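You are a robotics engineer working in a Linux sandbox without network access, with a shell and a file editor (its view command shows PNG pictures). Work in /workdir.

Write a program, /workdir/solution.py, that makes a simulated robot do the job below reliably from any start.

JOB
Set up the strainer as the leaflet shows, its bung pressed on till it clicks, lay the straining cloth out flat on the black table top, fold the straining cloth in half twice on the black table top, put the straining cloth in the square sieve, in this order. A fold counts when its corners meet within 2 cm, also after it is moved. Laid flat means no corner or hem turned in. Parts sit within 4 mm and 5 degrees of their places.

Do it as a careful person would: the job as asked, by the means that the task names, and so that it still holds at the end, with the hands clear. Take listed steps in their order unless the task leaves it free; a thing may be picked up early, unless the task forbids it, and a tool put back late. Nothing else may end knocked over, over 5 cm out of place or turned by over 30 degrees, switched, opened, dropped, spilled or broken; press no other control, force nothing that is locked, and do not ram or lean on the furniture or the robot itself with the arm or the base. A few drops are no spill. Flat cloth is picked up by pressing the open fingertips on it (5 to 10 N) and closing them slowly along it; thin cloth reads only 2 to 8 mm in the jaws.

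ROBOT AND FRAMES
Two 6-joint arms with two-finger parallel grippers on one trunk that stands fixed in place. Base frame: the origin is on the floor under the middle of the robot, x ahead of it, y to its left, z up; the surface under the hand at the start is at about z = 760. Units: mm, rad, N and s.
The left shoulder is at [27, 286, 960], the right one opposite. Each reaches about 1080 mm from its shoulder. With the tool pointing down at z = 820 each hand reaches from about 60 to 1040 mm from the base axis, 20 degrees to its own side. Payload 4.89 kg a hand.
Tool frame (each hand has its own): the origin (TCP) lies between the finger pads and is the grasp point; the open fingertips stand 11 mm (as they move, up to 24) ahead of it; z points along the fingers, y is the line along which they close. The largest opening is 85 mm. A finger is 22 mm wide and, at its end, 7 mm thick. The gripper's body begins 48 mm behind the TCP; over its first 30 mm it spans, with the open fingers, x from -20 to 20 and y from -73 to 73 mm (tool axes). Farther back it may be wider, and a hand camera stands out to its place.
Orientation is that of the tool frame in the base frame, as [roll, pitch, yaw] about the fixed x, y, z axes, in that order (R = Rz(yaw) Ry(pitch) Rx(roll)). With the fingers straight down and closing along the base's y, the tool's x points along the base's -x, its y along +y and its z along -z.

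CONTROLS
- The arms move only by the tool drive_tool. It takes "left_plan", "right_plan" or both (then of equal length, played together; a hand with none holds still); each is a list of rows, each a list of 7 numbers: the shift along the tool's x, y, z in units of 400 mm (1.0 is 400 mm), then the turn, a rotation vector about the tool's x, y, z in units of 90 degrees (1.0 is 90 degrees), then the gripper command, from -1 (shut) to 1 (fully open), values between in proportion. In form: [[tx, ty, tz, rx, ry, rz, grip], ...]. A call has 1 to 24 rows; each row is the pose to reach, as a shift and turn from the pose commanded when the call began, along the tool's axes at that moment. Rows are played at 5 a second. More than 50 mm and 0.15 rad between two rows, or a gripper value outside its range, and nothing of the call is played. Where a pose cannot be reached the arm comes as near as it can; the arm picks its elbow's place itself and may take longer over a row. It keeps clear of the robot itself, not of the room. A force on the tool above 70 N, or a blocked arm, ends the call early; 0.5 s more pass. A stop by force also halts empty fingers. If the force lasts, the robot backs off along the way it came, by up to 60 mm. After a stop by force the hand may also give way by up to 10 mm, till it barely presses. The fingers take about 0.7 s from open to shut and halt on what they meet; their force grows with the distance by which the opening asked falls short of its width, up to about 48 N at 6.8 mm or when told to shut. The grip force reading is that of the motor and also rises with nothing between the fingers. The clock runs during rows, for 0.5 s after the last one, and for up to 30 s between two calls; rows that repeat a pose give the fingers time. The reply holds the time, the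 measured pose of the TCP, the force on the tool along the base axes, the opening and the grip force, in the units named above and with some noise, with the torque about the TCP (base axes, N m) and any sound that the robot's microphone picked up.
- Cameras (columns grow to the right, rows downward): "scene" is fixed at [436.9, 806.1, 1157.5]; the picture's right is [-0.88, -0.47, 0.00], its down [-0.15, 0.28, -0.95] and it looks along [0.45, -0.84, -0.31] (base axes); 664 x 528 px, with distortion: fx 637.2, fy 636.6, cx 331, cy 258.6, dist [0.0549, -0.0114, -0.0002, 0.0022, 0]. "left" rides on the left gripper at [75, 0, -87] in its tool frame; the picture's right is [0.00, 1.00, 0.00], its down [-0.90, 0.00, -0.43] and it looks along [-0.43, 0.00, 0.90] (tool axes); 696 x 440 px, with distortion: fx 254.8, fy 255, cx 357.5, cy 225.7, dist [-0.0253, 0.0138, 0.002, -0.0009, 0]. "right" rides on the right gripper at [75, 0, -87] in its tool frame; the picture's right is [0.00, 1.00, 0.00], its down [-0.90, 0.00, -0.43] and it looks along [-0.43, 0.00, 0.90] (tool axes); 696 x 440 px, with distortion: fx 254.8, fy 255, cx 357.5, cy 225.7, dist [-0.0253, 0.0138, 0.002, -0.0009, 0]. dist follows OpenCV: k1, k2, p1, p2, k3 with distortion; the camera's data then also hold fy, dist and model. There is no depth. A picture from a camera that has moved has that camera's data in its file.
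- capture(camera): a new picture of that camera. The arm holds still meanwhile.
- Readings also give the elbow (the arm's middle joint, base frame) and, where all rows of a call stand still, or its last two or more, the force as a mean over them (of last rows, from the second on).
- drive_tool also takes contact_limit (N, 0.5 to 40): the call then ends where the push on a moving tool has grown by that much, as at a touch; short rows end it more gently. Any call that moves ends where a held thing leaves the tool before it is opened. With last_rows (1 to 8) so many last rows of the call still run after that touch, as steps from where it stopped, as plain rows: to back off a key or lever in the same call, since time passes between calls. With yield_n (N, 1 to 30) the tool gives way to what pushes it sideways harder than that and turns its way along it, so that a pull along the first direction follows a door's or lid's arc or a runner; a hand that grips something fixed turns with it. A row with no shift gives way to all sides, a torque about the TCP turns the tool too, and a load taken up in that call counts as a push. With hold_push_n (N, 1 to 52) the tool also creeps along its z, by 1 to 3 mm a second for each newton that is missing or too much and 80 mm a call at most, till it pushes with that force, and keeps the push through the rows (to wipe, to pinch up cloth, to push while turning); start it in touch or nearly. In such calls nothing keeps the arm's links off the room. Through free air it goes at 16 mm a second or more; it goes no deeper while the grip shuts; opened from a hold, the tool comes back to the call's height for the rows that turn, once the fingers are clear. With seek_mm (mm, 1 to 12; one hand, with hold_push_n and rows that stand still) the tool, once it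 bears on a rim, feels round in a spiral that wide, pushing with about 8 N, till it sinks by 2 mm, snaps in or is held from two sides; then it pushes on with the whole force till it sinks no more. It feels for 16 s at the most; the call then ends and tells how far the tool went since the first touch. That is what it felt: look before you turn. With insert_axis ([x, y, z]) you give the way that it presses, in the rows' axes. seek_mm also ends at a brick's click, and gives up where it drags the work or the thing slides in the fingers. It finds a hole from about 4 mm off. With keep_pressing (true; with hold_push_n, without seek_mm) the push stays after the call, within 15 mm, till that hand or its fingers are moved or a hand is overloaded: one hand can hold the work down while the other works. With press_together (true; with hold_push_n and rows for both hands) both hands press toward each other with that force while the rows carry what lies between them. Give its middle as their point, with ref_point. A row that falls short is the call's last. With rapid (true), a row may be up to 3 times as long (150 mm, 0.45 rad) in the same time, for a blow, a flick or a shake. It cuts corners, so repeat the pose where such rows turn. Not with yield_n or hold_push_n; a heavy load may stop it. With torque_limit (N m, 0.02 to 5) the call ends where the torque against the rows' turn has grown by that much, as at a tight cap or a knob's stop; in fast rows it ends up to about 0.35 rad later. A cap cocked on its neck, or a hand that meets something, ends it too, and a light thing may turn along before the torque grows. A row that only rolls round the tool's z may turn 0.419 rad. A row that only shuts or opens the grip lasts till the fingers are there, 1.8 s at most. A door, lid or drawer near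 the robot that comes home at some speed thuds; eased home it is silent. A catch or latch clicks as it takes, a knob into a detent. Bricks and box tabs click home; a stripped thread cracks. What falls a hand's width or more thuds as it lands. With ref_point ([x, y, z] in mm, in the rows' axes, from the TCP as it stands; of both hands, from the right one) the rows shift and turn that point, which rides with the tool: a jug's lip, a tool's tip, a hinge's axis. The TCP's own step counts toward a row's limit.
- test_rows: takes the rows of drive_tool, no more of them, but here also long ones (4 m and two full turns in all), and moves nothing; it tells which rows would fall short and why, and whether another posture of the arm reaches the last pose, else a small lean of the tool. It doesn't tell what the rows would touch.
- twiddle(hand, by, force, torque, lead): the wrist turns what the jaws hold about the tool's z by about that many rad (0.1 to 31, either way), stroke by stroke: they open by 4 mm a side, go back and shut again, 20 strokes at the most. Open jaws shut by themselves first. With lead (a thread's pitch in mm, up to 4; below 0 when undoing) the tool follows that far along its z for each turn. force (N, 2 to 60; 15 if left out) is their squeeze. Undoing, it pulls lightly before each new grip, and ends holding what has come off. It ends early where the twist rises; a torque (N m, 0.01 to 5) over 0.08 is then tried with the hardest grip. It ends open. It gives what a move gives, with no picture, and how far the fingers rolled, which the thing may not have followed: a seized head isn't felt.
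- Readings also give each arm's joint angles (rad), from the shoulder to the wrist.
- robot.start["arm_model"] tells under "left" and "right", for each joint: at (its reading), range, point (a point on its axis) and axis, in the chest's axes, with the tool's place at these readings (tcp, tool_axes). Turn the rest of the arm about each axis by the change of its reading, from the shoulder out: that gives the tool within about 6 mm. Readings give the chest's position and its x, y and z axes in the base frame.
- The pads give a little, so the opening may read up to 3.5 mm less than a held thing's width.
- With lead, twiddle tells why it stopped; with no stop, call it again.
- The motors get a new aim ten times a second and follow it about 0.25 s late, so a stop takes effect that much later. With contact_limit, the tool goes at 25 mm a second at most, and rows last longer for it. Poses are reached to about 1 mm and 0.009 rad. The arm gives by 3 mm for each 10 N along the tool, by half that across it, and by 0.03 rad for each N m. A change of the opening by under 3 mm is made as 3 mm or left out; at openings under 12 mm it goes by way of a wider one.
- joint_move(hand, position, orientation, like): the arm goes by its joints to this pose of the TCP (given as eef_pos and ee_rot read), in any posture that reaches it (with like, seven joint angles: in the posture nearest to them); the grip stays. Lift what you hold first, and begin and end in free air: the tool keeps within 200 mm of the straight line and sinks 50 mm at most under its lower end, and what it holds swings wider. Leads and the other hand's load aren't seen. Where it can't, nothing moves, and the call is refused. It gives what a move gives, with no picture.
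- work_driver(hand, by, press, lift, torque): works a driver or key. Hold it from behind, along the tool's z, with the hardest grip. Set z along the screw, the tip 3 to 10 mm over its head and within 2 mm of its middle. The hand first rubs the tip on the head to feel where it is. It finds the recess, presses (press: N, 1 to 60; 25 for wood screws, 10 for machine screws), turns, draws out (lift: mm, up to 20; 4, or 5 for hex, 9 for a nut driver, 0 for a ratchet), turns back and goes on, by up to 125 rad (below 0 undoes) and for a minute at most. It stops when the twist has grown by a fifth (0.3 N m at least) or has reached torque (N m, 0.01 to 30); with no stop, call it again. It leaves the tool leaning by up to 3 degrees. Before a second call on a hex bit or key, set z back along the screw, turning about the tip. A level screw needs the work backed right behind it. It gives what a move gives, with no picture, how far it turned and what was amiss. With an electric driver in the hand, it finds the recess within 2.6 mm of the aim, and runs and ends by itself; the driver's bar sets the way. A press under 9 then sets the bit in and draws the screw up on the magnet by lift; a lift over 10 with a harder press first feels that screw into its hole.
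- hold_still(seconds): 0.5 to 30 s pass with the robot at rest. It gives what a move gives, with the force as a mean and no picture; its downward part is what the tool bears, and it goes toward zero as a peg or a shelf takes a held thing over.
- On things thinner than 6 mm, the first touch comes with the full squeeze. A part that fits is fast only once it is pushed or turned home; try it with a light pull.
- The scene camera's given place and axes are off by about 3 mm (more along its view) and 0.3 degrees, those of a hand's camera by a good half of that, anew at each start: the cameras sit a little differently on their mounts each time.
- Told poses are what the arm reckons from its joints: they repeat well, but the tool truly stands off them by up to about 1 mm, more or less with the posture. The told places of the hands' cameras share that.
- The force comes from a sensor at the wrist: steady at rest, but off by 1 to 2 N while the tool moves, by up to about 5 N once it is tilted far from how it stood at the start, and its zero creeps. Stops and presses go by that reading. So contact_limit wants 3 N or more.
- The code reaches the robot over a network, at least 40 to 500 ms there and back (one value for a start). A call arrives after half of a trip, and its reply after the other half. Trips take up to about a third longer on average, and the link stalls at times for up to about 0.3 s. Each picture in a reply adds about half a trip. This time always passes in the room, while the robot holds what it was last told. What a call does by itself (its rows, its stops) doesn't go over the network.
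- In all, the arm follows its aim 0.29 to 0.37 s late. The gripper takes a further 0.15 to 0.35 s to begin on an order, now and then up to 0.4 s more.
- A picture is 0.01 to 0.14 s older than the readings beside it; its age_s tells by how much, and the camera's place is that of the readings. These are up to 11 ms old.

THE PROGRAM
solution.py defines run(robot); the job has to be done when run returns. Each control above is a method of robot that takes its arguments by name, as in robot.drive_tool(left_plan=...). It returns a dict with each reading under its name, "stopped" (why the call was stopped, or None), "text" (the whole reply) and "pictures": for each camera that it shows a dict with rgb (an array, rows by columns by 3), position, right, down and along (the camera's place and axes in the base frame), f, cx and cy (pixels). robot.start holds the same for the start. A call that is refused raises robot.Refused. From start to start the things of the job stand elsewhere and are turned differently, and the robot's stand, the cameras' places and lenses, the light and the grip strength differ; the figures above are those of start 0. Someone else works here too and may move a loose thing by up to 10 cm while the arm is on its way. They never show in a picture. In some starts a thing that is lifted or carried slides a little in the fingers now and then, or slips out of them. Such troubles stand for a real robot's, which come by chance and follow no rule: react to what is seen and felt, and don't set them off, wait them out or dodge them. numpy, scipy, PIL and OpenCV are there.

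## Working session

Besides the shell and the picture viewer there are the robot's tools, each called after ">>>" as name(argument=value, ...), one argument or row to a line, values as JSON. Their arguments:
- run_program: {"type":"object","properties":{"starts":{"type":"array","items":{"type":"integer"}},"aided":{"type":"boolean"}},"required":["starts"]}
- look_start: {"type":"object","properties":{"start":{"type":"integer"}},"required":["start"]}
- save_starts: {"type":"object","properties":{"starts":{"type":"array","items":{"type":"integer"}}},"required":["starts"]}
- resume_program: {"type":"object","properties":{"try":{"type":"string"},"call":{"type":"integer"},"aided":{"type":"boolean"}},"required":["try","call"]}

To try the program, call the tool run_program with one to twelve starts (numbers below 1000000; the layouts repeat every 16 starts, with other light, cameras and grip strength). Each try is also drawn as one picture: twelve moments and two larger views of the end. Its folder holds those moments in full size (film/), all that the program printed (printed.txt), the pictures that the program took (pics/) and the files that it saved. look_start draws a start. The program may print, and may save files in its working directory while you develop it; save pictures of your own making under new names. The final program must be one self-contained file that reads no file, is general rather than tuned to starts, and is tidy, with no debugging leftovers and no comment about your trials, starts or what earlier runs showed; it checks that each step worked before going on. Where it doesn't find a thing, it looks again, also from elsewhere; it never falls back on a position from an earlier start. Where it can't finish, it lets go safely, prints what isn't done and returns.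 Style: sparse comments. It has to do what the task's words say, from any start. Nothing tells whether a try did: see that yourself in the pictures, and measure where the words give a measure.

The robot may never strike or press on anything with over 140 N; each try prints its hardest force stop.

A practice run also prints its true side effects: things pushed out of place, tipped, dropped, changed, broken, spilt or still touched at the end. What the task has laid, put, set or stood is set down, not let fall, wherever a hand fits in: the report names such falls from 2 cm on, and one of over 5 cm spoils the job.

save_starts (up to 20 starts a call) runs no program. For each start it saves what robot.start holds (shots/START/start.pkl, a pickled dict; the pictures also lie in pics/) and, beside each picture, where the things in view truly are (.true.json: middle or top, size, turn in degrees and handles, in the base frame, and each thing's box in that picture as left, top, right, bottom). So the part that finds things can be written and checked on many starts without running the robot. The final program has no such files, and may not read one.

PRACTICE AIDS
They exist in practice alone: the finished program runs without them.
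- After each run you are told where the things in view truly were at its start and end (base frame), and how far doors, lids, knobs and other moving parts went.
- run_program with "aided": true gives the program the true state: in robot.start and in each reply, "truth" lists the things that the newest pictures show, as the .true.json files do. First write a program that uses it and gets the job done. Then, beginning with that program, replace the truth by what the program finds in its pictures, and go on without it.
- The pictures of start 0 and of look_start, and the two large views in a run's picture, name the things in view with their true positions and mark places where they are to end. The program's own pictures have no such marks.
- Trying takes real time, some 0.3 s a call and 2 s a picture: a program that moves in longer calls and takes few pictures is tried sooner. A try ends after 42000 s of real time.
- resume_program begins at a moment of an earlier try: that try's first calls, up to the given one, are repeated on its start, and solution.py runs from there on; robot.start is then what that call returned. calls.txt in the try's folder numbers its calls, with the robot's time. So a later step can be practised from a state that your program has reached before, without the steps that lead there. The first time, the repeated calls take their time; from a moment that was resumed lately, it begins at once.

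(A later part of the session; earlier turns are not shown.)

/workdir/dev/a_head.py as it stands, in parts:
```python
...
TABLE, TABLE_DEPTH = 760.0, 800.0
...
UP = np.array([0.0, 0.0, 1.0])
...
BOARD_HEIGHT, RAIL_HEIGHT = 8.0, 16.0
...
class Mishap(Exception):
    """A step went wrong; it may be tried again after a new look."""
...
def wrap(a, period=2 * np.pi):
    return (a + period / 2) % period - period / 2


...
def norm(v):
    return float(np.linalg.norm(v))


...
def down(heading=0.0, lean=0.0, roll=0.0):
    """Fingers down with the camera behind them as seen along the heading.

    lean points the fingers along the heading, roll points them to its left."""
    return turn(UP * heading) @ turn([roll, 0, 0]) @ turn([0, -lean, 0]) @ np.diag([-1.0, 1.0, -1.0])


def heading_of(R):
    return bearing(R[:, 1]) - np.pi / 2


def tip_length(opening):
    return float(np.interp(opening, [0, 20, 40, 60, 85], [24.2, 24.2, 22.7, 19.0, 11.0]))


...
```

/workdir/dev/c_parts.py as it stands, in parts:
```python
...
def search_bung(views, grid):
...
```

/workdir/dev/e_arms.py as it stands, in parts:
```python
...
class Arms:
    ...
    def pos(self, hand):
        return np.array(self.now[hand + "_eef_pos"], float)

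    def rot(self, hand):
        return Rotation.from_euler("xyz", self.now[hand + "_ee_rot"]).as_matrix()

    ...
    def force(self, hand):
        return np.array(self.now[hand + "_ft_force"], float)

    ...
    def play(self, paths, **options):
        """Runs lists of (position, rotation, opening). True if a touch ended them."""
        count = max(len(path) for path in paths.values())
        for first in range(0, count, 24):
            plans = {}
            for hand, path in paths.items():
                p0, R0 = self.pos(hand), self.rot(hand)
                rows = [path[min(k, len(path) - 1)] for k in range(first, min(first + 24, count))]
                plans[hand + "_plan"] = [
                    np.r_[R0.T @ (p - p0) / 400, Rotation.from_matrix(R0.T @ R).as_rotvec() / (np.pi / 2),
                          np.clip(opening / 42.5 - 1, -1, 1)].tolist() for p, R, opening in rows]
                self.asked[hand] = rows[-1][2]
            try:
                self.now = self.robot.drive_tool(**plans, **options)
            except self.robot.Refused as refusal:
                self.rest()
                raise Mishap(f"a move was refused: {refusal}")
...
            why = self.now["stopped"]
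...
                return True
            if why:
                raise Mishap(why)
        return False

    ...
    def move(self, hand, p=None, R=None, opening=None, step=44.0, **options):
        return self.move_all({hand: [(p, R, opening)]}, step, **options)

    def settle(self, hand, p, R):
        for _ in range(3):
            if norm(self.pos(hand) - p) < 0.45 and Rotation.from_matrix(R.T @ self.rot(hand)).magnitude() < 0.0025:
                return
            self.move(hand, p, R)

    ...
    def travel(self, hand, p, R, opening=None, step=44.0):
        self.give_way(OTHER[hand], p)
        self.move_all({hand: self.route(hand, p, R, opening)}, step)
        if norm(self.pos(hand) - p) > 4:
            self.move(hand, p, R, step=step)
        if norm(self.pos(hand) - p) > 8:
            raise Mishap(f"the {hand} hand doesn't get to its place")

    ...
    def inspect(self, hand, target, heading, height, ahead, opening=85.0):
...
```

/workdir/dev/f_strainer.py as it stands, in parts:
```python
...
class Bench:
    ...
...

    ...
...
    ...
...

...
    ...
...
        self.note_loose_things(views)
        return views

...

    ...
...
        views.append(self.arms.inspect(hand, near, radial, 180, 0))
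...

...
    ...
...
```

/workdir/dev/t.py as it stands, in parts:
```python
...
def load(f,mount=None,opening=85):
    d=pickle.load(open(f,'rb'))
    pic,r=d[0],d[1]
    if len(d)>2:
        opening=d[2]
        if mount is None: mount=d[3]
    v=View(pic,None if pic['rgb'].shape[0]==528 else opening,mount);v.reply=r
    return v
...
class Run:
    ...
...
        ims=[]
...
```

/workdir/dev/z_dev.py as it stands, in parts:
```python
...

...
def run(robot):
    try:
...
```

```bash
        return views

    def note_loose_things(self, views):
        table = self.table
        sieve = search_sieve(views, table.grid)
        if sieve is not None:
            self.mark_sieve(sieve)
        cloth = table.cloth_in(views)
        if cloth is not None:
            table.things["cloth"] = morph(cloth, cv2.MORPH_DILATE, 1), CLOTH_HEAP

    def set_pan(self, pose):
        self.pan = pose
        self.table.mark("pan", square(pose, pose[2], PAN_SIDE + 2), PAN_HEIGHT)

    def mark_sieve(self, pose):
        self.table.mark("sieve", square(pose, pose[3], SIEVE_SIDE + 2), pose[2] - TABLE + 2)

    def pan_point(self, x=0.0, y=0.0, z=0.0):
        return at(self.pan, TABLE) + turn(UP * self.pan[2]) @ [x, y, z]

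    def calibrate_on_pan(self, far_views):
        """Measures the pan from several sides, and with it how the left camera sits on its hand."""
        arms = self.arms
        for _ in range(3):
            rim = self.pan_point(z=PAN_HEIGHT)
            radial = bearing(rim - arms.base["left"])
            views = [arms.inspect("left", rim, radial + h, height, ahead)
                     for h, height, ahead in ((0.1, 300, 50), (1.6, 250, 30), (-1.3, 260, 30), (-1.3, 170, 40))]
            greys = [v.grey for v in views]
            pose, mount, share = fit_outline(views, greys, pan_outline, self.pan, [20, 20, 0.2, 1], 2,
                                             (9, 4, 2.5, 2), arms.mount["left"])
            notches = notch_evidence(views, pose)
            if share > 0.8 and abs(notches) > 1.5:
                both = fit_outline(views + far_views, greys + [v.grey for v in far_views], pan_outline, pose,
                                   [20, 20, 0.2, 1], 2, (2.5, 2), mount)
                if both[2] > 0.8 and norm(both[0][:2] - pose[:2]) < 1.5:
                    pose, mount = both[:2]
                pose[2] = wrap(pose[2] + (notches < 0) * np.pi / 2, np.pi)
                arms.mount["left"] = mount
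                return self.set_pan(pose)
            far_views = self.overview()
            pose = search_pan(far_views)
            far_views = far_views[::2]
            if pose is not None:
                self.set_pan(pose)
        raise GiveUp("the pan can't be made out")

    def recheck_pan(self, view):
        """Follows small shifts of the pan; after a large one, finds it anew."""
        pose, _, share = fit_outline([view], [view.grey], pan_outline, self.pan, [3, 3, 0.03, 0.3], 2, (4, 2.5, 2))
        if share < 0.6:
            raise PanMoved("the pan isn't where it was")
        self.set_pan(pose)

    def refind_pan(self):
        views = self.overview()
        pose = search_pan(views)
        if pose is not None:
            self.set_pan(pose)
        self.calibrate_on_pan(views[::2])

    def best_pose(self, hand, options, opening, without):
        """Of (position, rotation, merit) the best one that the hand reaches without touching anything else."""
        arms, points = self.arms, gripper_points(opening)
        maps = [self.table.heights(without, margin) for margin in (0, 6, 15)]
        best = None
        for p, R, merit, *rest in options:
            slack = min(arms.slack(hand, p, R), arms.slack(hand, p + UP * 110, R))
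            clear = [arms.clearance(p, R, points, heights) > -1.5 for heights in maps]
            score = merit + min(slack, 40) / 40 + 3 * clear[0] + sum(clear)
            hard = arms.clearance(p, R, points, self.table.heights(without + ("cloth",))) if not clear[0] else 0
            if slack > 0 and hard > -1.5 and (best is None or score > best[0]):
                best = score, p, R, *rest
        return None if best is None else best[1:]

    def grasp(self, hand, p, R, opening, shut, widths):
        """Goes down to p with the fingers open, shuts them, and checks that they hold something of that width."""
        arms = self.arms
        arms.travel(hand, p + UP * 32, R, opening)
        arms.settle(hand, p + UP * 32, R)
        touched = arms.move(hand, p, R, step=5.0, contact_limit=5)
        if touched and arms.pos(hand)[2] > p[2] + 4:
            arms.move(hand, p + UP * 50)
            raise Mishap("the fingers met something on the way down")
        if touched:
            arms.move(hand, arms.pos(hand) + UP * 0.8)
        arms.jaws(hand, shut)
        if not widths[0] < arms.width(hand) < widths[1]:
            arms.jaws(hand, opening)
            arms.move(hand, p + UP * 50)
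            raise Mishap("the fingers didn't get hold of it")

    def let_go(self, hand, opening, rise=45.0):
        arms = self.arms
        arms.jaws(hand, opening)
        arms.load[hand] = np.zeros((0, 3))
        arms.move(hand, arms.pos(hand) + UP * rise, step=20.0)

    def set_down(self, hand, p, R, opening):
        """Lowers what the hand holds till it stands, about at the pose p, and lets go."""
        arms = self.arms
        arms.travel(hand, p + UP * 14, R, step=32.0)
        arms.move(hand, p - UP * 8, R, step=4.0, contact_limit=4)
        self.let_go(hand, opening)

    def free_spot(self, radius, without, near):
        """The middle of a bare patch that both hands reach, as near to a place as may be."""
        grid, room = self.table.grid, self.table.room(without)
        reach = np.max([np.linalg.norm(grid.xy - self.arms.base[h][:2], axis=2) for h in HANDS], axis=0)
        score = np.minimum(room, radius) - 0.04 * np.linalg.norm(grid.xy - near[:2], axis=2)
        score -= np.maximum(reach - 780, 0) + np.maximum(330 - grid.xy[..., 0], 0)
        return grid.place(np.unravel_index(np.argmax(score), grid.shape))

    def recover(self):
        """After a mishap: sets down whatever a hand still holds, and lifts both hands clear."""
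        arms = self.arms
        arms.rest()
        for hand in HANDS:
            try:
                if len(arms.load[hand]) and arms.width(hand) > 0.6 and arms.asked[hand] < arms.width(hand):
                    p, R = arms.pos(hand), arms.rot(hand)
                    middle = R @ arms.load[hand].mean(0)
                    spot = self.free_spot(150, (), p)
                    floor = TABLE - (arms.load[hand] @ R.T)[:, 2].min()
                    self.set_down(hand, at(spot - middle[:2], floor), R, arms.width(hand) + 16)
            except Mishap as mishap:
                print("while setting down:", mishap)
            arms.load[hand] = np.zeros((0, 3))
            try:
                if arms.asked[hand] < 14:
                    arms.jaws(hand, arms.width(hand) + 14)
                arms.move(hand, at(arms.pos(hand), max(arms.pos(hand)[2], TABLE + 150)), step=25.0)
            except Mishap as mishap:
                print("while lifting clear:", mishap)

    def persist(self, what, step, tries):
        """Repeats a step till it reports that its work is done."""
        for _ in range(tries):
            try:
                if step():
                    print("done:", what)
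                    return
            except Mishap as mishap:
                print(f"{what}: {mishap}")
                self.recover()
                self.sighting = None
                if isinstance(mishap, PanMoved):
                    self.refind_pan()
        raise GiveUp(f"no success with {what}")


class Strainer(Bench):
    """The leaflet's steps: bung, bars, sieve."""

    def __init__(self, robot):
        super().__init__(robot)
        self.sighting = None
        self.filled = set()

    def look_round(self):
        views = self.overview(np.random.uniform(-40, 40))
        self.note_loose_things(views)
        return views

    def nearer_hand(self, p, reach=860):
        return "left" if norm((p[:3] - self.arms.base["left"])[:2]) < reach or p[1] > -60 else "right"

    # ------------------------------------------------------------ bung

    def measure_bung(self, hand, near):
        radial = bearing(near - self.arms.base[hand])
        views = [self.arms.inspect(hand, near, radial, 230, 110)]
        outline = red_blob(views[0], near)
        if outline is not None:
            near = views[0].on_plane(outline.mean(0), near[2])
        views.append(self.arms.inspect(hand, near, radial, 170, 25))
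        found = fit_bung(views, near) or fit_bung(views[1:], near)
        if found is None:
            raise Mishap("the bung isn't where it was")
        centre, axis = found
        if axis[2] > 0.5:
            return centre, -axis if shows_hole(views[1], centre, axis) else axis
        axis = axis * np.sign(axis @ (views[0].pos - centre))
        heading = bearing(-axis)
        view = self.arms.inspect(hand, centre, heading, 160, 100)
        axis = axis * np.sign(axis @ (view.pos - centre))
        return centre, -axis if shows_hole(view, centre, axis) else axis

    def take_bung(self, hand, centre):
        options = []
        for heading in np.radians(np.arange(-180, 180, 15)):
            for lean in (0.0, 0.15, 0.3):
                R = down(heading, lean)
                lowest = tip_length(BUNG_SIZE) * np.cos(lean) + 11 * np.sin(lean)
                p = centre + UP * (lowest - 5)
                p -= toward(heading) * (p[2] - centre[2]) * np.tan(lean)
                swing = abs(wrap(heading - heading_of(self.arms.rot(hand))))
                options.append((p, R, -2 * lean - 0.15 * swing))
        pose = self.best_pose(hand, options, 40, ("bung",))
        if pose is None:
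            raise Mishap("no way to reach the bung")
        self.grasp(hand, *pose, 40, 17, (19.5, 26))
        p, R = self.arms.pos(hand), self.arms.rot(hand)
        held = R.T @ (centre - p) * [1, 0, 1]
        self.arms.load[hand] = held + box_corners((-12, 12), (-12, 12), (-12, 12)) @ R
        return held

    def press_bung(self, held):
        """Sets the held bung on the nipple and pushes till it clicks."""
        arms = self.arms
        grip = arms.rot("left")
        nipple = self.pan_point(z=NIPPLE_TOP + BUNG_SIZE / 2)
        options = []
        for swing in np.radians(np.arange(-180, 180, 15)):
            R = turn(UP * swing) @ grip
            options.append((nipple - R @ held, R, -0.2 * abs(wrap(heading_of(R) - bearing(nipple - arms.base["left"])))))
        pose = self.best_pose("left", options, 40, ("pan",))
        if pose is None:
            raise Mishap("no way to reach the nipple")
        p, R = pose
        arms.travel("left", p + UP * 130, R, step=36.0)
        self.recheck_pan(arms.look("left"))
        p = self.pan_point(z=NIPPLE_TOP + BUNG_SIZE / 2) - R @ held
        arms.move("left", p + UP * 8, R, step=30.0)
        arms.settle("left", p + UP * 8, R)
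        arms.sounds = ""
        arms.move("left", p - UP * 16, R, step=3.0, contact_limit=6)
        print("touch", arms.pos("left") - p, arms.force("left"))
        arms.play({"left": [(arms.pos("left"), arms.rot("left"), 0.0)] * 12},
                  hold_push_n=48, seek_mm=4, insert_axis=(R.T @ -UP).tolist())
        print("pushed", arms.pos("left") - p, arms.force("left"), arms.now["text"])
        clicked = "click" in arms.sounds
        self.let_go("left", 40, 70)
        return clicked

    def fit_bung_step(self):
        if self.sighting is None:
            self.sighting = search_bung(self.look_round(), self.table.grid)
            if self.sighting is None:
                return False
        near, self.sighting = self.sighting, None
        hand = self.nearer_hand(near)
        centre, axis = self.measure_bung(hand, near)
        print("bung", centre, axis)
        held = self.take_bung(hand, centre)
        return self.press_bung(held)

    # ------------------------------------------------------------ bars

    def seat(self, notch):
        return self.pan_point(0, NOTCHES[notch], NOTCH_FLOOR + BAR_HEIGHT / 2)

    def loose_bars(self, views, z):
        found = [b for v in views for b in search_bars(v, z)]
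        near = [b for b in found if self.table.grid.value(self.table.top, b)[0]]
        return [b for b in near if all(norm(b[:2] - self.seat(n)[:2]) > 25 for n in self.filled)]

    def measure_bar(self, hand, near):
        """Looks at a bar from straight above and from its side."""
        arms = self.arms
        radial = bearing(near[:3] - arms.base[hand])
        across = radial + wrap(near[3] + np.pi / 2 - radial, np.pi)
        views = [arms.inspect(hand, near[:3], across, 215, 100)]
        found = search_bars(views[0], near[2], near[:2] - 260, near[:2] + 260)
        if not found:
            raise Mishap("the bar isn't where it was")
        pose = min(found, key=lambda b: norm(b[:2] - near[:2]))
        views.append(arms.inspect(hand, pose[:3], across, 190, 0))
        pose, _, share = fit_outline(views, [whiteness(v) for v in views], bar_outline, pose,
                                     [20, 20, 15, 0.2, 0.1], 3, (12, 6, 3, 2))
        print("bar", pose, share)
        if share < 0.6:
            raise Mishap("the bar can't be made out")
        return pose

    def bar_grips(self, pose):
        """Tool poses on a bar: off its middle, so that the camera sees the nearer head."""
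        for flip in (0, np.pi):
            frame = bar_frame(pose) @ turn(UP * flip)
            for lean in (0.0, 0.15):
                R = frame @ down(0, lean)
                lowest = tip_length(BAR_WIDTH) * np.cos(lean) + 11 * np.sin(lean)
                z = lowest - BAR_HEIGHT / 2 + 1.5
                yield pose[:3] + frame @ [-42 - z * np.tan(lean), 0, z], R, -4 * lean, frame

    def take_bar(self, hand, pose):
        grip = self.best_pose(hand, self.bar_grips(pose), 30, ("board", "bar", "pan"))
        if grip is None:
            return None
        p, R, frame = grip
        self.grasp(hand, p, R, 30, 0, (7, 13))
        p, now = self.arms.pos(hand), self.arms.rot(hand)
        centre, frame = now.T @ (pose[:3] - p) * [1, 0, 1], R.T @ frame
        self.arms.load[hand] = centre + box_corners(np.linspace(-121, 121, 13), (-10, 10), (-6, 5)) @ frame.T
        self.arms.move(hand, p + UP * 30, step=15.0)
        return centre, frame

    def bar_in_hand(self, view, centre, frame):
        """The held bar's middle and axes in the tool's frame, as the picture shows them."""
        p, R = self.arms.pos("left"), self.arms.rot("left")
        axis = R @ frame[:, 0]
        start = np.r_[p + R @ centre, bearing(axis), -np.arcsin(axis[2])]
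        pose, _, share = fit_outline([view], [whiteness(view)], bar_outline, start, [4, 4, 1.5, 0.02, 0.03], 3, (14, 7, 3, 2))
        print("in hand", R.T @ (pose[:3] - p) - centre, np.degrees(pose[3:] - start[3:]), share)
        if share < 0.7:
            return centre, frame
        return R.T @ (pose[:3] - p) * [1, 0, 1], R.T @ bar_frame(np.r_[pose[:3], start[3], pose[4]])

    def insert_bar(self, notch, centre, frame):
        arms = self.arms
        centre, frame = self.bar_in_hand(arms.look("left"), centre, frame)

        def tool_pose(flip, along=0.0, aside=0.0, swing=0.0):
            target = turn(UP * (self.pan[2] + flip + swing))
            R = target @ frame.T
            return self.seat(notch) + target @ [along, aside, 0] - R @ centre, R

        def ease(flip):
            p, R = tool_pose(flip)
            slack = min(arms.slack("left", p, R), arms.slack("left", p + UP * 130, R))
            return min(slack, 40) - 4 * abs(wrap(heading_of(R) - heading_of(arms.rot("left"))))

        flip = max((0, np.pi), key=ease)
        p, R = tool_pose(flip)
        arms.travel("left", p + UP * 120, R, step=36.0)
        self.recheck_pan(arms.look("left"))
        above = PAN_HEIGHT - NOTCH_FLOOR + 4
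        for nudge in ((0, 0, 0), (0, 1, 0), (0, -1, 0), (2, 0, 0), (-2, 0, 0), (0, 0.6, 0.008), (0, -0.6, -0.008),
                      (0, 0.6, -0.008), (0, -0.6, 0.008), (0, 2, 0), (0, -2, 0)):
            p, R = tool_pose(flip, *nudge)
            arms.move("left", p + UP * above, R, step=30.0)
            arms.settle("left", p + UP * above, R)
            arms.move("left", p - UP * 4, R, step=3.0, contact_limit=3.5)
            print("insert", nudge, arms.pos("left") - p, arms.force("left"), arms.torque("left"))
            if arms.pos("left")[2] < p[2] + 4:
                self.let_go("left", 22, 50)
                return
            arms.move("left", arms.pos("left") + UP * 5)
        raise Mishap("the bar doesn't go into its notches")

    def seated_bars(self):
        """Which notches hold a bar, going by two pictures of the pan."""
        radial = bearing(self.pan_point() - self.arms.base["left"])
        across = radial + wrap(self.pan[2] + np.pi / 2 - radial, np.pi)
        views = [self.arms.inspect("left", self.pan_point(z=PAN_HEIGHT), across, 260, ahead) for ahead in (100, 10)]
        self.recheck_pan(views[1])
        seated = set()
        for notch in range(3):
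            start = np.r_[self.seat(notch), self.pan[2], 0]
            pose, _, share = fit_outline(views, [whiteness(v) for v in views], bar_outline, start,
                                         [3, 3, 5, 0.02, 0.05], 3, (4, 2.5, 2))
            print("seated?", notch, pose - start, share)
            if share > 0.55 and norm(pose[:3] - start[:3]) < 4.5 and abs(pose[4]) < 0.03:
                seated.add(notch)
        return seated

    def fit_bars_step(self):
        arms, table = self.arms, self.table
        if len(self.filled) == 3:
            self.filled = self.seated_bars()
            return len(self.filled) == 3
        if self.sighting is None:
            board = table.grid.xy[table.things["board"][0]]
            near = at(board[board[:, 0] < board[:, 0].min() + 200].mean(0), TABLE + RAIL_HEIGHT)
            bars = self.loose_bars([arms.inspect("right", near, 0.0, 330, 60)], TABLE + RAIL_HEIGHT + BAR_HEIGHT / 2)
            if not bars:
                self.filled = self.seated_bars()
                if len(self.filled) == 3:
                    return True
                bars = self.loose_bars(self.look_round(), TABLE + 12)
            if not bars:
                return False
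            self.sighting = min(bars, key=lambda b: b[0])
        near, self.sighting = self.sighting, None
        hand = self.nearer_hand(near, 800)
        pose = self.measure_bar(hand, near)
        held = self.take_bar(hand, pose)
        if held is None:
            raise Mishap("no way to reach the bar")
        if hand == "left":
            notch = min(set(range(3)) - self.filled)
            self.insert_bar(notch, *held)
            self.filled.add(notch)
            return False
        spot = at(self.free_spot(135, (), at(arms.base["left"] + arms.base["right"], 0) / 2 + [450, 0, 0]), TABLE + BAR_HEIGHT / 2)
        yaw = np.pi / 2 * np.sign(wrap(bearing(arms.rot(hand) @ held[1][:, 0])))
        R = turn(UP * yaw) @ held[1].T
        self.set_down(hand, spot - R @ held[0], R, 30)
        self.sighting = np.r_[spot, yaw, 0]
        return False

    # ------------------------------------------------------------ sieve

    def measure_sieve(self, hand, near):
        arms = self.arms
        radial = bearing(near[:3] - arms.base[hand])
        views = [arms.inspect(hand, near[:3], radial, 300, 90)]
        found = search_sieve(views, self.table.grid)
        if found is None:
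            raise Mishap("the sieve isn't where it was")
        if norm(found[:2] - near[:2]) > 25:
            near = found
        views.append(arms.inspect(hand, near[:3], radial + 0.8, 240, 10))
        pose, _, share = fit_outline(views, [v.tint(1) * 200 for v in views], sieve_outline, near,
                                     [20, 20, 15, 0.2, 0.05, 0.05, 0.7], 2, (16, 8, 4, 2.5))
        print("sieve", pose, share)
        if share < 0.6:
            raise Mishap("the sieve can't be made out")
        self.mark_sieve(pose)
        return pose

    def sieve_grips(self, pose):
        """Tool poses on the middle of each wall, with the sieve's axes seen from that wall."""
        for wall in range(4):
            frame = sieve_frame(pose) @ turn(UP * wall * np.pi / 2)
            for heading in (np.pi / 2, -np.pi / 2):
                p = pose[:3] + frame @ [SIEVE_SIDE / 2 - SIEVE_WALL / 2, 0, tip_length(0) - SIEVE_BITE]
                yield p, frame @ down(heading), frame

    def take_sieve(self, hand, pose):
        """Grips the wall from which the sieve can be brought to its next place."""
        options = []
        for p, R, frame in self.sieve_grips(pose):
            held = R.T @ (pose[:3] - p), R.T @ frame
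            ahead = self.sieve_target(hand, *held)
            if ahead is not None:
                options.append((p, R, ahead[2] - 0.15 * abs(wrap(heading_of(R) - heading_of(ahead[1]))), held))
        grip = self.best_pose(hand, options, 30, ("sieve", "board", "pan"))
        if grip is None:
            return None
        p, R, (centre, frame) = grip
        self.grasp(hand, p, R, 30, 0, (0.4, 8))
        print("sieve width", self.arms.width(hand))
        centre = centre + R.T @ (p - self.arms.pos(hand)) * [1, 0, 1]
        edge = np.linspace(-105, 105, 8)
        self.arms.load[hand] = centre + box_corners(edge, edge, (-SIEVE_HEIGHT - 6, 0)) @ frame.T
        del self.table.things["sieve"]
        self.arms.move(hand, self.arms.pos(hand) + UP * 35, step=12.0)
        return centre, frame

    def sieve_target(self, hand, centre, frame):
        """The best tool pose, and its merit, for setting the sieve down: in the pan, or where the left hand gets at it."""
        arms = self.arms
        if hand == "left":
            place, yaw = self.pan_point(z=NOTCH_FLOOR + BAR_HEIGHT + SIEVE_HEIGHT), self.pan[2]
        else:
            place, yaw = at(self.free_spot(150, ("sieve",), np.array([480.0, 0.0])), TABLE + SIEVE_HEIGHT), 0.0
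        heights, points = self.table.heights(("pan", "sieve", "cloth"), 12), gripper_points(30)
        options = []
        for k in range(4):
            R = turn(UP * (yaw + k * np.pi / 2)) @ frame.T
            p = place - R @ centre
            slack = min(arms.slack(hand, p, R), arms.slack(hand, p + UP * 110, R))
            if slack > 0 and arms.clearance(p, R, points, heights) > 0:
                options.append((p, R, min(slack, 60) / 60 - norm((p - arms.base[hand])[:2]) / 1000))
        return max(options, key=lambda o: o[2]) if options else None

    def sieve_in_hand(self, view, centre, frame):
        p, R = self.arms.pos("left"), self.arms.rot("left")
        axes = R @ frame
        start = np.r_[p + R @ centre, bearing(axes[:, 0]), -axes[1, 2], axes[0, 2], SIEVE_SIDE]
        pose, _, share = fit_outline([view], [view.tint(1) * 200], sieve_outline, start,
                                     [4, 4, 6, 0.02, 0.06, 0.06, 0.3], 2, (16, 8, 4, 2.5))
        print("sieve in hand", R.T @ (pose[:3] - p) - centre, np.degrees(pose[3:6] - start[3:6]), share)
        return centre, frame

    def insert_sieve(self, centre, frame):
        arms = self.arms
        centre, frame = self.sieve_in_hand(arms.look("left"), centre, frame)
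        p, R, _ = self.sieve_target("left", centre, frame)
        arms.travel("left", p + UP * 40, R, step=30.0)
        centre, frame = self.sieve_in_hand(arms.look("left"), centre, frame)
        above = PAN_HEIGHT - NOTCH_FLOOR - BAR_HEIGHT + 10
        for nudge in ((0, 0), (3, 0), (-3, 0), (0, 3), (0, -3), (3, 3), (-3, -3), (3, -3), (-3, 3)):
            q = p + R @ [*nudge, 0]
            arms.move("left", q + UP * above, R, step=20.0)
            arms.settle("left", q + UP * above, R)
            arms.move("left", q - UP * 4, R, step=3.0, contact_limit=5)
            print("insert", nudge, arms.pos("left") - q, arms.force("left"), arms.torque("left"))
            if arms.pos("left")[2] < q[2] + 4:
                self.let_go("left", 18, 50)
                return
            arms.move("left", arms.pos("left") + UP * 5)
        raise Mishap("the sieve doesn't go into the pan")

    def fit_sieve_step(self):
        if self.sighting is None:
            self.sighting = search_sieve(self.look_round(), self.table.grid)
            if self.sighting is None:
                return False
        near, self.sighting = self.sighting, None
        hand = self.nearer_hand(near, 800)
        pose = self.measure_sieve(hand, near)
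        place = self.pan_point(z=NOTCH_FLOOR + BAR_HEIGHT + SIEVE_HEIGHT)
        print("sieve off", pose[:3] - place, np.degrees(wrap(pose[3] - self.pan[2], np.pi / 2)))
        if norm(pose[:2] - place[:2]) < 3.5 and abs(pose[2] - place[2]) < 4 and norm(pose[4:6]) < 0.025:
            self.sieve = pose
            return True
        held = self.take_sieve(hand, pose)
        if held is None:
            raise Mishap("no way to reach the sieve")
        if hand == "left":
            self.insert_sieve(*held)
            self.sighting = np.r_[place, self.pan[2], 0, 0, SIEVE_SIDE]
        else:
            p, R, _ = self.sieve_target(hand, *held)
            self.set_down(hand, p, R, 30)
            self.sighting = np.r_[p + R @ held[0], 0, 0, 0, SIEVE_SIDE]
        self.mark_sieve(self.sighting)
        return False

    def set_up(self):
        views = self.survey()
        self.calibrate_on_pan(views[::2])
        print("pan", self.pan, self.arms.mount)
        self.sighting = search_bung(views, self.table.grid)
        self.persist("the bung", self.fit_bung_step, 8)
        self.persist("the bars", self.fit_bars_step, 20)
        self.sighting = search_sieve(views, self.table.grid)
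        self.persist("the sieve", self.fit_sieve_step, 10)

EOF
python3 - <<'EOF'
s=open('/workdir/dev/a_head.py').read()
s=s.replace('SIEVE_SIDE, SIEVE_HEIGHT = 208.0, 36.0','SIEVE_SIDE, SIEVE_HEIGHT, SIEVE_WALL, SIEVE_BITE = 208.5, 36.0, 4.0, 20.0\nCLOTH_SIDE, CLOTH_HEAP = 300.0, 75.0')
s=s.replace('''after a new look."""
''','''after a new look."""


class PanMoved(Mishap):
    pass
''')
open('/workdir/dev/a_head.py','w').write(s)
EOF
cat > dev/z_dev.py <<'EOF'

import pickle, builtins, traceback, time
np.set_printoptions(precision=2, suppress=True, linewidth=200)
_S = {"t": 0.0, "n": 0, "meta": [], "calls": 0}

def print(*a, **k):
    with open("log.txt", "a") as f:
        builtins.print(f"[{_S['calls']} {_S['t']:.0f}s p{_S['n']}]", *a, file=f)

class Spy:
    def __init__(self, robot):
        self._r, self.start, self.Refused = robot, robot.start, robot.Refused
        self.truth = robot.start.get("truth")
    def __getattr__(self, name):
        f = getattr(self._r, name)
        def call(**k):
            r = f(**k)
            _S["calls"] += 1
            _S["t"] = r.get("time", _S["t"])
            if name == "capture":
                self.truth = r.get("truth"); self.pic = r["pictures"][k["camera"]]
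            extra = [l for l in r["text"].split("\n") if not l.startswith(("left", "right", "chest", "time", "taken")) and "as much as was" not in l]
            if extra: print("   >>", " | ".join(extra)[:300])
            return r
        return call

_look = Arms.look
def _look2(self, camera):
    v = _look(self, camera)
    _S["n"] += 1
    pic = {k: x for k, x in self.robot.pic.items() if k != "rgb"}
    _S["meta"].append(dict(pic=pic, cam=camera, opening=self.width(camera) if camera in HANDS else None, mount=self.mount.get(camera),
                           truth=self.robot.truth, call=_S["calls"], now={k: x for k, x in self.now.items() if k not in ("pictures", "text", "truth", "arm_model")}))
    pickle.dump(_S["meta"], open("meta.pkl", "wb"))
    v.truth = self.robot.truth
    for t in v.truth or []:
        if t["name"] == "straining cloth" and _S.get("cloth"):
            print("   truth", np.array(t["own_corners"]).astype(int).tolist(), t["top_z"], t["lies_open"])
    return v
Arms.look = _look2

def run(robot):
    try:
        main(Spy(robot))
    except BaseException:
        print(traceback.format_exc())
        builtins.print(traceback.format_exc()[-400:])
EOF
cat > dev/m1.py <<'EOF'

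def main(robot):
    job = Strainer(robot)
    job.set_up()
EOF
cat > dev/mk.sh <<'EOF'
#!/bin/bash
cd /workdir; cat dev/[a-y]_*.py dev/z_dev.py dev/$1.py > solution.py; python3 -m py_compile solution.py && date
EOF
cat >> dev/t.py <<'EOF'
class Run:
    def __init__(s,d):
        s.d=d if '/' in d else glob.glob(f'/workdir/runs/{d}')[0]
        s.meta=pickle.load(open(s.d+'/meta.pkl','rb'));s.files=sorted(glob.glob(s.d+'/pics/*.png'),key=lambda f:int(f.split('/')[-1].split('_')[0]))[-len(s.meta):]
    def __len__(s): return len(s.meta)
    def __getitem__(s,n):
        n=n-1 if n>0 else n
        m=s.meta[n];pic=dict(m['pic']);pic['rgb']=cv2.imread(s.files[n])[...,::-1]
        v=View(pic,m['opening'],m['mount']);v.meta=m;v.truth=m['truth'];return v
    def show(s,ns,out='/workdir/tmp/a.png',cols=3,scale=.7):
        ims=[]
        for n in ns:
            im=cv2.imread(s.files[n-1 if n>0 else n]);cv2.putText(im,f'p{n}',(5,22),0,.8,(0,255,255),2);ims.append(im)
        mont(ims,out,cols,scale)
EOF
chmod +x dev/mk.sh; dev/mk.sh m1
```

```text
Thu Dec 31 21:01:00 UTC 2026
```

>>> run_program(
  starts=[0,1],
  aided=true,
)

```text
start 0: the program ran to its end; ended at 314 s after 167 calls; force stops 0; side effects: none; picture: runs/009_start0/film.png
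truly, at the start (base frame, mm): straining pan middle [820.0, 320.0, 790.0], turned 2.0 degrees; support bar middle [642.0, -408.0, 781.0], turned -94.0 degrees; support bar middle [688.0, -412.0, 781.0], turned -94.0 degrees; support bar middle [734.0, -415.0, 781.0], turned -94.0 degrees; square sieve middle [981.0, -441.0, 786.0], turned -36.0 degrees; drain bung middle [611.0, 17.0, 772.0], turned -37.0 degrees; straining cloth middle [704.0, -49.0, 781.0], its own corners [[677.0, -96.0, 761.0], [776.0, -86.0, 761.0], [753.0, -32.0, 826.0], [560.0, -20.0, 761.0]], 21% lying open; black table top top [775.0, 0.0, 760.0], turned 0.0 degrees; square sieve top [981.0, -441.0, 772.0], turned -36.0 degrees; sieve board middle [809.0, -421.0, 768.0], turned -94.0 degrees
truly, at the end (base frame, mm): straining pan middle [504.0, -146.0, 790.0], turned 16.0 degrees; support bar middle [642.0, -408.0, 781.0], turned -94.0 degrees; support bar middle [688.0, -412.0, 781.0], turned -94.0 degrees; support bar middle [734.0, -415.0, 781.0], turned -94.0 degrees; square sieve middle [981.0, -441.0, 786.0], turned -36.0 degrees; drain bung middle [504.0, -146.0, 778.0], turned 1.0 degrees; straining cloth middle [700.0, 16.0, 771.0], its own corners [[626.0, -53.0, 761.0], [757.0, -97.0, 763.0], [697.0, -17.0, 775.0], [657.0, 193.0, 761.0]], 32% lying open; black table top top [775.0, 0.0, 760.0], turned 0.0 degrees; square sieve top [981.0, -441.0, 772.0], turned -36.0 degrees; sieve board middle [809.0, -421.0, 768.0], turned -94.0 degrees
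run
    main(Spy(robot))
    ~~~~^^^^^^^^^^^^
  File "solution.py", line 1424, in main
    job.set_up()
    ~~~~~~~~~~^^
  File "solution.py", line 1369, in set_up
    self.persist("the bung", self.fit_bung_step, 8)
    ~~~~~~~~~~~~^^^^^^^^^^^^^^^^^^^^^^^^^^^^^^^^^^^
  File "solution.py", line 1001, in persist
    raise GiveUp(f"no success with {what}")
<run_path>.GiveUp: no success with the bung

start 1: the program ran to its end; ended at 245 s after 130 calls; force stops 0; side effects: none; picture: runs/009_start1/film.png
truly, at the start (base frame, mm): straining pan middle [667.0, 469.0, 790.0], turned -141.0 degrees; support bar middle [472.0, -221.0, 781.0], turned -104.0 degrees; support bar middle [516.0, -232.0, 781.0], turned -104.0 degrees; support bar middle [561.0, -243.0, 781.0], turned -104.0 degrees; square sieve middle [766.0, -334.0, 786.0], turned -81.0 degrees; drain bung middle [481.0, 263.0, 772.0], turned 53.0 degrees; straining cloth middle [673.0, 99.0, 778.0], its own corners [[666.0, 79.0, 761.0], [748.0, 36.0, 774.0], [768.0, 136.0, 761.0], [573.0, 140.0, 761.0]], 28% lying open; black table top top [675.0, 150.0, 760.0], turned 0.0 degrees; square sieve top [766.0, -334.0, 772.0], turned -81.0 degrees; sieve board middle [635.0, -261.0, 768.0], turned -104.0 degrees
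truly, at the end (base frame, mm): straining pan middle [627.0, 115.0, 798.0], turned -110.0 degrees; support bar middle [472.0, -221.0, 781.0], turned -104.0 degrees; support bar middle [516.0, -232.0, 781.0], turned -104.0 degrees; support bar middle [561.0, -243.0, 781.0], turned -104.0 degrees; square sieve middle [766.0, -334.0, 786.0], turned -81.0 degrees; drain bung middle [628.0, 115.0, 787.0], turned 101.0 degrees; straining cloth middle [673.0, 104.0, 766.0], its own corners [[666.0, 75.0, 761.0], [748.0, 48.0, 783.0], [773.0, 143.0, 765.0], [575.0, 128.0, 761.0]], 31% lying open; black table top top [675.0, 150.0, 760.0], turned 0.0 degrees; square sieve top [766.0, -334.0, 772.0], turned -81.0 degrees; sieve board middle [635.0, -261.0, 768.0], turned -104.0 degrees
~~~~~~~~~~~^^^^^^^^^^^^^^^^^^^^^^^^^^^^^^^^^^^
  File "solution.py", line 1000, in persist
    self.refind_pan()
    ~~~~~~~~~~~~~~~^^
  File "solution.py", line 912, in refind_pan
    self.calibrate_on_pan(views[::2])
    ~~~~~~~~~~~~~~~~~~~~~^^^^^^^^^^^^
  File "solution.py", line 898, in calibrate_on_pan
    raise GiveUp("the pan can't be made out")
<run_path>.GiveUp: the pan can't be made out
```

```bash
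cd /workdir; for s in 0 1; do cut -c1-220 runs/009_start$s/log.txt | grep -v "^left\|^right\|^chest" | head -50; done
```

```text
[15 28s p8] pan [819.94 319.89   0.03 221.65] {'left': array([-0.26, -0.11, -1.06,  0.  ,  0.  , -0.  ]), 'right': array([0., 0., 0., 0., 0., 0.])}
[20 38s p10] bung [611.42  16.86 772.01] [0. 0. 1.]
[33 61s p11] touch [ 0.76  0.56 -5.29] [0.5 0.1 0.4]
[34 73s p11]    >> the left tool went since the first touch: [0.4, -1.1, -15.7] | heard: snap | stopped in row 12 (left hand): it sank and bears again, or is held from two sides; the commanded pose is now the measured on
[34 73s p11] the bung: stopped in row 12 (left hand): it sank and bears again, or is held from two sides; the commanded pose is now the measured one
[51 99s p17] bung [563.35 174.42 780.75] [0. 0. 1.]
[59 113s p18] the bung: the pan isn't where it was
[94 184s p32] bung [ 504.12 -146.53  778.92] [0. 0. 1.]
[94 184s p32] the bung: no way to reach the bung
[108 210s p38] bung [ 504.21 -146.29  779.49] [0. 0. 1.]
[108 210s p38] the bung: no way to reach the bung
[122 236s p44] bung [ 503.97 -146.17  779.77] [0. 0. 1.]
[122 236s p44] the bung: no way to reach the bung
[136 260s p50] bung [ 504.06 -146.28  779.16] [0. 0. 1.]
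[136 260s p50] the bung: no way to reach the bung
[150 286s p56] bung [ 503.97 -146.25  779.1 ] [0. 0. 1.]
[150 286s p56] the bung: no way to reach the bung
[164 310s p62] bung [ 504.14 -146.42  778.9 ] [0. 0. 1.]
[164 310s p62] the bung: no way to reach the bung
[167 314s p62] Traceback (most recent call last):
  File "solution.py", line 1417, in run
    main(Spy(robot))
    ~~~~^^^^^^^^^^^^
  File "solution.py", line 1424, in main
    job.set_up()
    ~~~~~~~~~~^^
  File "solution.py", line 1369, in set_up
    self.persist("the bung", self.fit_bung_step, 8)
    ~~~~~~~~~~~~^^^^^^^^^^^^^^^^^^^^^^^^^^^^^^^^^^^
  File "solution.py", line 1001, in persist
    raise GiveUp(f"no success with {what}")
<run_path>.GiveUp: no success with the bung

[15 30s p8] pan [666.69 468.56   0.69 220.96] {'left': array([ 0.62, -0.68, -2.34,  0.  ,  0.  ,  0.  ]), 'right': array([0., 0., 0., 0., 0., 0.])}
[19 38s p10] bung [480.52 261.93 772.55] [0. 0. 1.]
[32 58s p11] touch [-0.05  0.03 -6.05] [ 0.9 -0.4 -1.7]
[33 68s p11]    >> the left tool went since the first touch: [-1.9, -0.6, -12.1] | heard: snap | stopped in row 12 (left hand): it sank and bears again, or is held from two sides; the commanded pose is now the measured o
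[33 68s p11] the bung: stopped in row 12 (left hand): it sank and bears again, or is held from two sides; the commanded pose is now the measured one
[48 94s p16] the bung: the left hand can't look there
[61 112s p22] bung [443.89 256.11 778.97] [0. 0. 1.]
[69 126s p23] the bung: the pan isn't where it was
[130 244s p51] Traceback (most recent call last):
  File "solution.py", line 992, in persist
    if step():
       ~~~~^^
  File "solution.py", line 1098, in fit_bung_step
    return self.press_bung(held)
           ~~~~~~~~~~~~~~~^^^^^^
  File "solution.py", line 1074, in press_bung
    self.recheck_pan(arms.look("left"))
    ~~~~~~~~~~~~~~~~^^^^^^^^^^^^^^^^^^^
  File "solution.py", line 904, in recheck_pan
    raise PanMoved("the pan isn't where it was")
<run_path>.PanMoved: the pan isn't where it was

During handling of the above exception, another exception occurred:

Traceback (most recent call last):
  File "solution.py", line 1417, in run
    main(Spy(robot))
    ~~~~^^^^^^^^^^^^
  File "solution.py", line 1424, in main
    job.set_up()
    ~~~~~~~~~~^^
  File "solution.py", line 1369, in set_up
    self.persist("the bung", self.fit_bung_step, 8)
    ~~~~~~~~~~~~^^^^^^^^^^^^^^^^^^^^^^^^^^^^^^^^^^^
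  File "solution.py", line 1000, in persist
    self.refind_pan()
    ~~~~~~~~~~~~~~~^^
  File "solution.py", line 912, in refind_pan
    self.calibrate_on_pan(views[::2])
    ~~~~~~~~~~~~~~~~~~~~~^^^^^^^^^^^^
  File "solution.py", line 898, in calibrate_on_pan
    raise GiveUp("the pan can't be made out")
<run_path>.GiveUp: the pan can't be made out
```

```bash
cd /workdir
python3 - <<'EOF'
s=open('/workdir/dev/e_arms.py').read()
s=s.replace('''            if why and "as much as was asked" in why:
''','''            if why and ("as much as was asked" in why or "seek_mm" in options):
''')
s=s.replace('''            self.sounds += self.now["text"]
''','''            self.sounds += " ".join(line for line in self.now["text"].splitlines() if line.startswith("heard"))
''')
open('/workdir/dev/e_arms.py','w').write(s)
s=open('/workdir/dev/f_strainer.py').read()
a=s.index('        arms.sounds = ""\n');b=s.index('    # ------------------------------------------------------------ bars')
s=s[:a]+'''        arms.sounds = ""
        arms.move("left", p - UP * 16, R, step=3.0, contact_limit=6)
        print("touch", arms.pos("left") - p, arms.force("left"))
        arms.load["left"] = np.zeros((0, 3))
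        if not self.clicked():
            arms.play({"left": [(arms.pos("left"), arms.rot("left"), 0.0)] * 12},
                      hold_push_n=26, seek_mm=4, insert_axis=(R.T @ -UP).tolist())
        print("pushed", arms.pos("left") - p, arms.force("left"))
        self.let_go("left", 40, 70)

    def clicked(self):
        return "snap" in self.arms.sounds or "click" in self.arms.sounds

    def push_bung_home(self, centre):
        """Presses on the bung's top with the shut fingertips."""
        arms = self.arms
        top = centre + UP * (BUNG_SIZE / 2 + tip_length(0))
        options = [(top, down(h), -abs(wrap(h - heading_of(arms.rot("left"))))) for h in np.radians(np.arange(0, 360, 15))]
        pose = self.best_pose("left", options, 0, ("pan",))
        if pose is None:
            raise Mishap("no way to reach the nipple")
        arms.travel("left", top + UP * 60, pose[1], 0.0)
        arms.move("left", top + UP * 6, pose[1], step=25.0)
        arms.settle("left", top + UP * 6, pose[1])
        arms.move("left", top - UP * 8, pose[1], step=3.0, contact_limit=6)
        arms.play({"left": [(arms.pos("left"), arms.rot("left"), 0.0)] * 15}, hold_push_n=52)
        print("pressed", arms.pos("left") - top, arms.force("left"))
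        arms.move("left", top + UP * 60, step=20.0)

    def fit_bung_step(self):
        if self.sighting is None:
            self.sighting = search_bung(self.look_round(), self.table.grid)
            if self.sighting is None:
                return False
        near, self.sighting = self.sighting, None
        hand = self.nearer_hand(near)
        centre, axis = self.measure_bung(hand, near)
        print("bung", centre, axis, centre - self.pan_point())
        if norm((centre - self.pan_point())[:2]) < 3 and axis[2] > 0.5:
            seated = centre[2] < TABLE + BUNG_SEAT + 3.5
            if seated and (self.clicked() or self.pressed):
                return True
            self.push_bung_home(centre)
            self.pressed = True
        else:
            self.press_bung(self.take_bung(hand, centre))
        self.sighting = self.pan_point(z=BUNG_SEAT)
        return False

'''+s[b:]
s=s.replace('''        self.filled = set()
''','''        self.filled = set()
        self.pressed = False
''')
s=s.replace("views = [self.arms.inspect(hand, near, radial, 230, 110)]","views = [self.arms.inspect(hand, near, radial, 230, 100)]")
s=s.replace("near, radial, 170, 25))","near, radial, 180, 0))")
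open('/workdir/dev/f_strainer.py','w').write(s)
s=open('/workdir/dev/a_head.py').read()
s=s.replace('BUNG_SIZE = 24.0','BUNG_SIZE, BUNG_SEAT = 24.0, 18.5')
open('/workdir/dev/a_head.py','w').write(s)
s=open('/workdir/dev/z_dev.py').read()
s=s.replace("builtins.print(traceback.format_exc()[-400:])","builtins.print(traceback.format_exc().splitlines()[-1])")
open('/workdir/dev/z_dev.py','w').write(s)
EOF
dev/mk.sh m1
```

```text
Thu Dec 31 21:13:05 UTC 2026
```

>>> run_program(
  starts=[0,1],
  aided=true,
)

```text
start 0: the program ran to its end; ended at 580 s after 352 calls; force stops 0; side effects: none; picture: runs/010_start0/film.png
truly, at the start (base frame, mm): straining pan middle [820.0, 320.0, 790.0], turned 2.0 degrees; support bar middle [642.0, -408.0, 781.0], turned -94.0 degrees; support bar middle [688.0, -412.0, 781.0], turned -94.0 degrees; support bar middle [734.0, -415.0, 781.0], turned -94.0 degrees; square sieve middle [981.0, -441.0, 786.0], turned -36.0 degrees; drain bung middle [611.0, 17.0, 772.0], turned -37.0 degrees; straining cloth middle [704.0, -49.0, 781.0], its own corners [[677.0, -96.0, 761.0], [776.0, -86.0, 761.0], [753.0, -32.0, 826.0], [560.0, -20.0, 761.0]], 21% lying open; black table top top [775.0, 0.0, 760.0], turned 0.0 degrees; square sieve top [981.0, -441.0, 772.0], turned -36.0 degrees; sieve board middle [809.0, -421.0, 768.0], turned -94.0 degrees
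truly, at the end (base frame, mm): straining pan middle [818.0, 319.0, 790.0], turned 2.0 degrees; support bar middle [571.0, 171.0, 770.0], turned -178.0 degrees; support bar middle [488.0, 112.0, 776.0], turned -90.0 degrees; support bar middle [488.0, 112.0, 787.0], turned -90.0 degrees; square sieve middle [981.0, -441.0, 786.0], turned -36.0 degrees; drain bung middle [818.0, 319.0, 778.0], turned -9.0 degrees; straining cloth middle [793.0, 198.0, 787.0], its own corners [[658.0, 196.0, 771.0], [811.0, 62.0, 761.0], [799.0, 150.0, 800.0], [755.0, 311.0, 771.0]], 31% lying open; black table top top [775.0, 0.0, 760.0], turned 0.0 degrees; square sieve top [981.0, -441.0, 772.0], turned -36.0 degrees; sieve board middle [809.0, -421.0, 768.0], turned -94.0 degrees
<run_path>.GiveUp: no success with the bars

start 1: the program ran to its end; ended at 310 s after 169 calls; force stops 0; side effects: none; picture: runs/010_start1/film.png
truly, at the start (base frame, mm): straining pan middle [667.0, 469.0, 790.0], turned -141.0 degrees; support bar middle [472.0, -221.0, 781.0], turned -104.0 degrees; support bar middle [516.0, -232.0, 781.0], turned -104.0 degrees; support bar middle [561.0, -243.0, 781.0], turned -104.0 degrees; square sieve middle [766.0, -334.0, 786.0], turned -81.0 degrees; drain bung middle [481.0, 263.0, 772.0], turned 53.0 degrees; straining cloth middle [673.0, 99.0, 778.0], its own corners [[666.0, 79.0, 761.0], [748.0, 36.0, 774.0], [768.0, 136.0, 761.0], [573.0, 140.0, 761.0]], 28% lying open; black table top top [675.0, 150.0, 760.0], turned 0.0 degrees; square sieve top [766.0, -334.0, 772.0], turned -81.0 degrees; sieve board middle [635.0, -261.0, 768.0], turned -104.0 degrees
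truly, at the end (base frame, mm): straining pan middle [666.0, 468.0, 790.0], turned -141.0 degrees; support bar middle [710.0, 415.0, 803.0], turned -140.0 degrees; support bar middle [666.0, 468.0, 803.0], turned -140.0 degrees; support bar middle [621.0, 522.0, 803.0], turned -141.0 degrees; square sieve middle [666.0, 468.0, 827.0], turned -51.0 degrees; straining cloth middle [673.0, 99.0, 778.0], its own corners [[666.0, 79.0, 761.0], [748.0, 36.0, 774.0], [768.0, 136.0, 761.0], [573.0, 140.0, 761.0]], 28% lying open; square sieve top [666.0, 468.0, 813.0], turned -141.0 degrees; aluminium guide bar middle [700.0, 680.0, 769.0], turned -2.0 degrees; sieve board middle [635.0, -261.0, 768.0], turned -104.0 degrees
```

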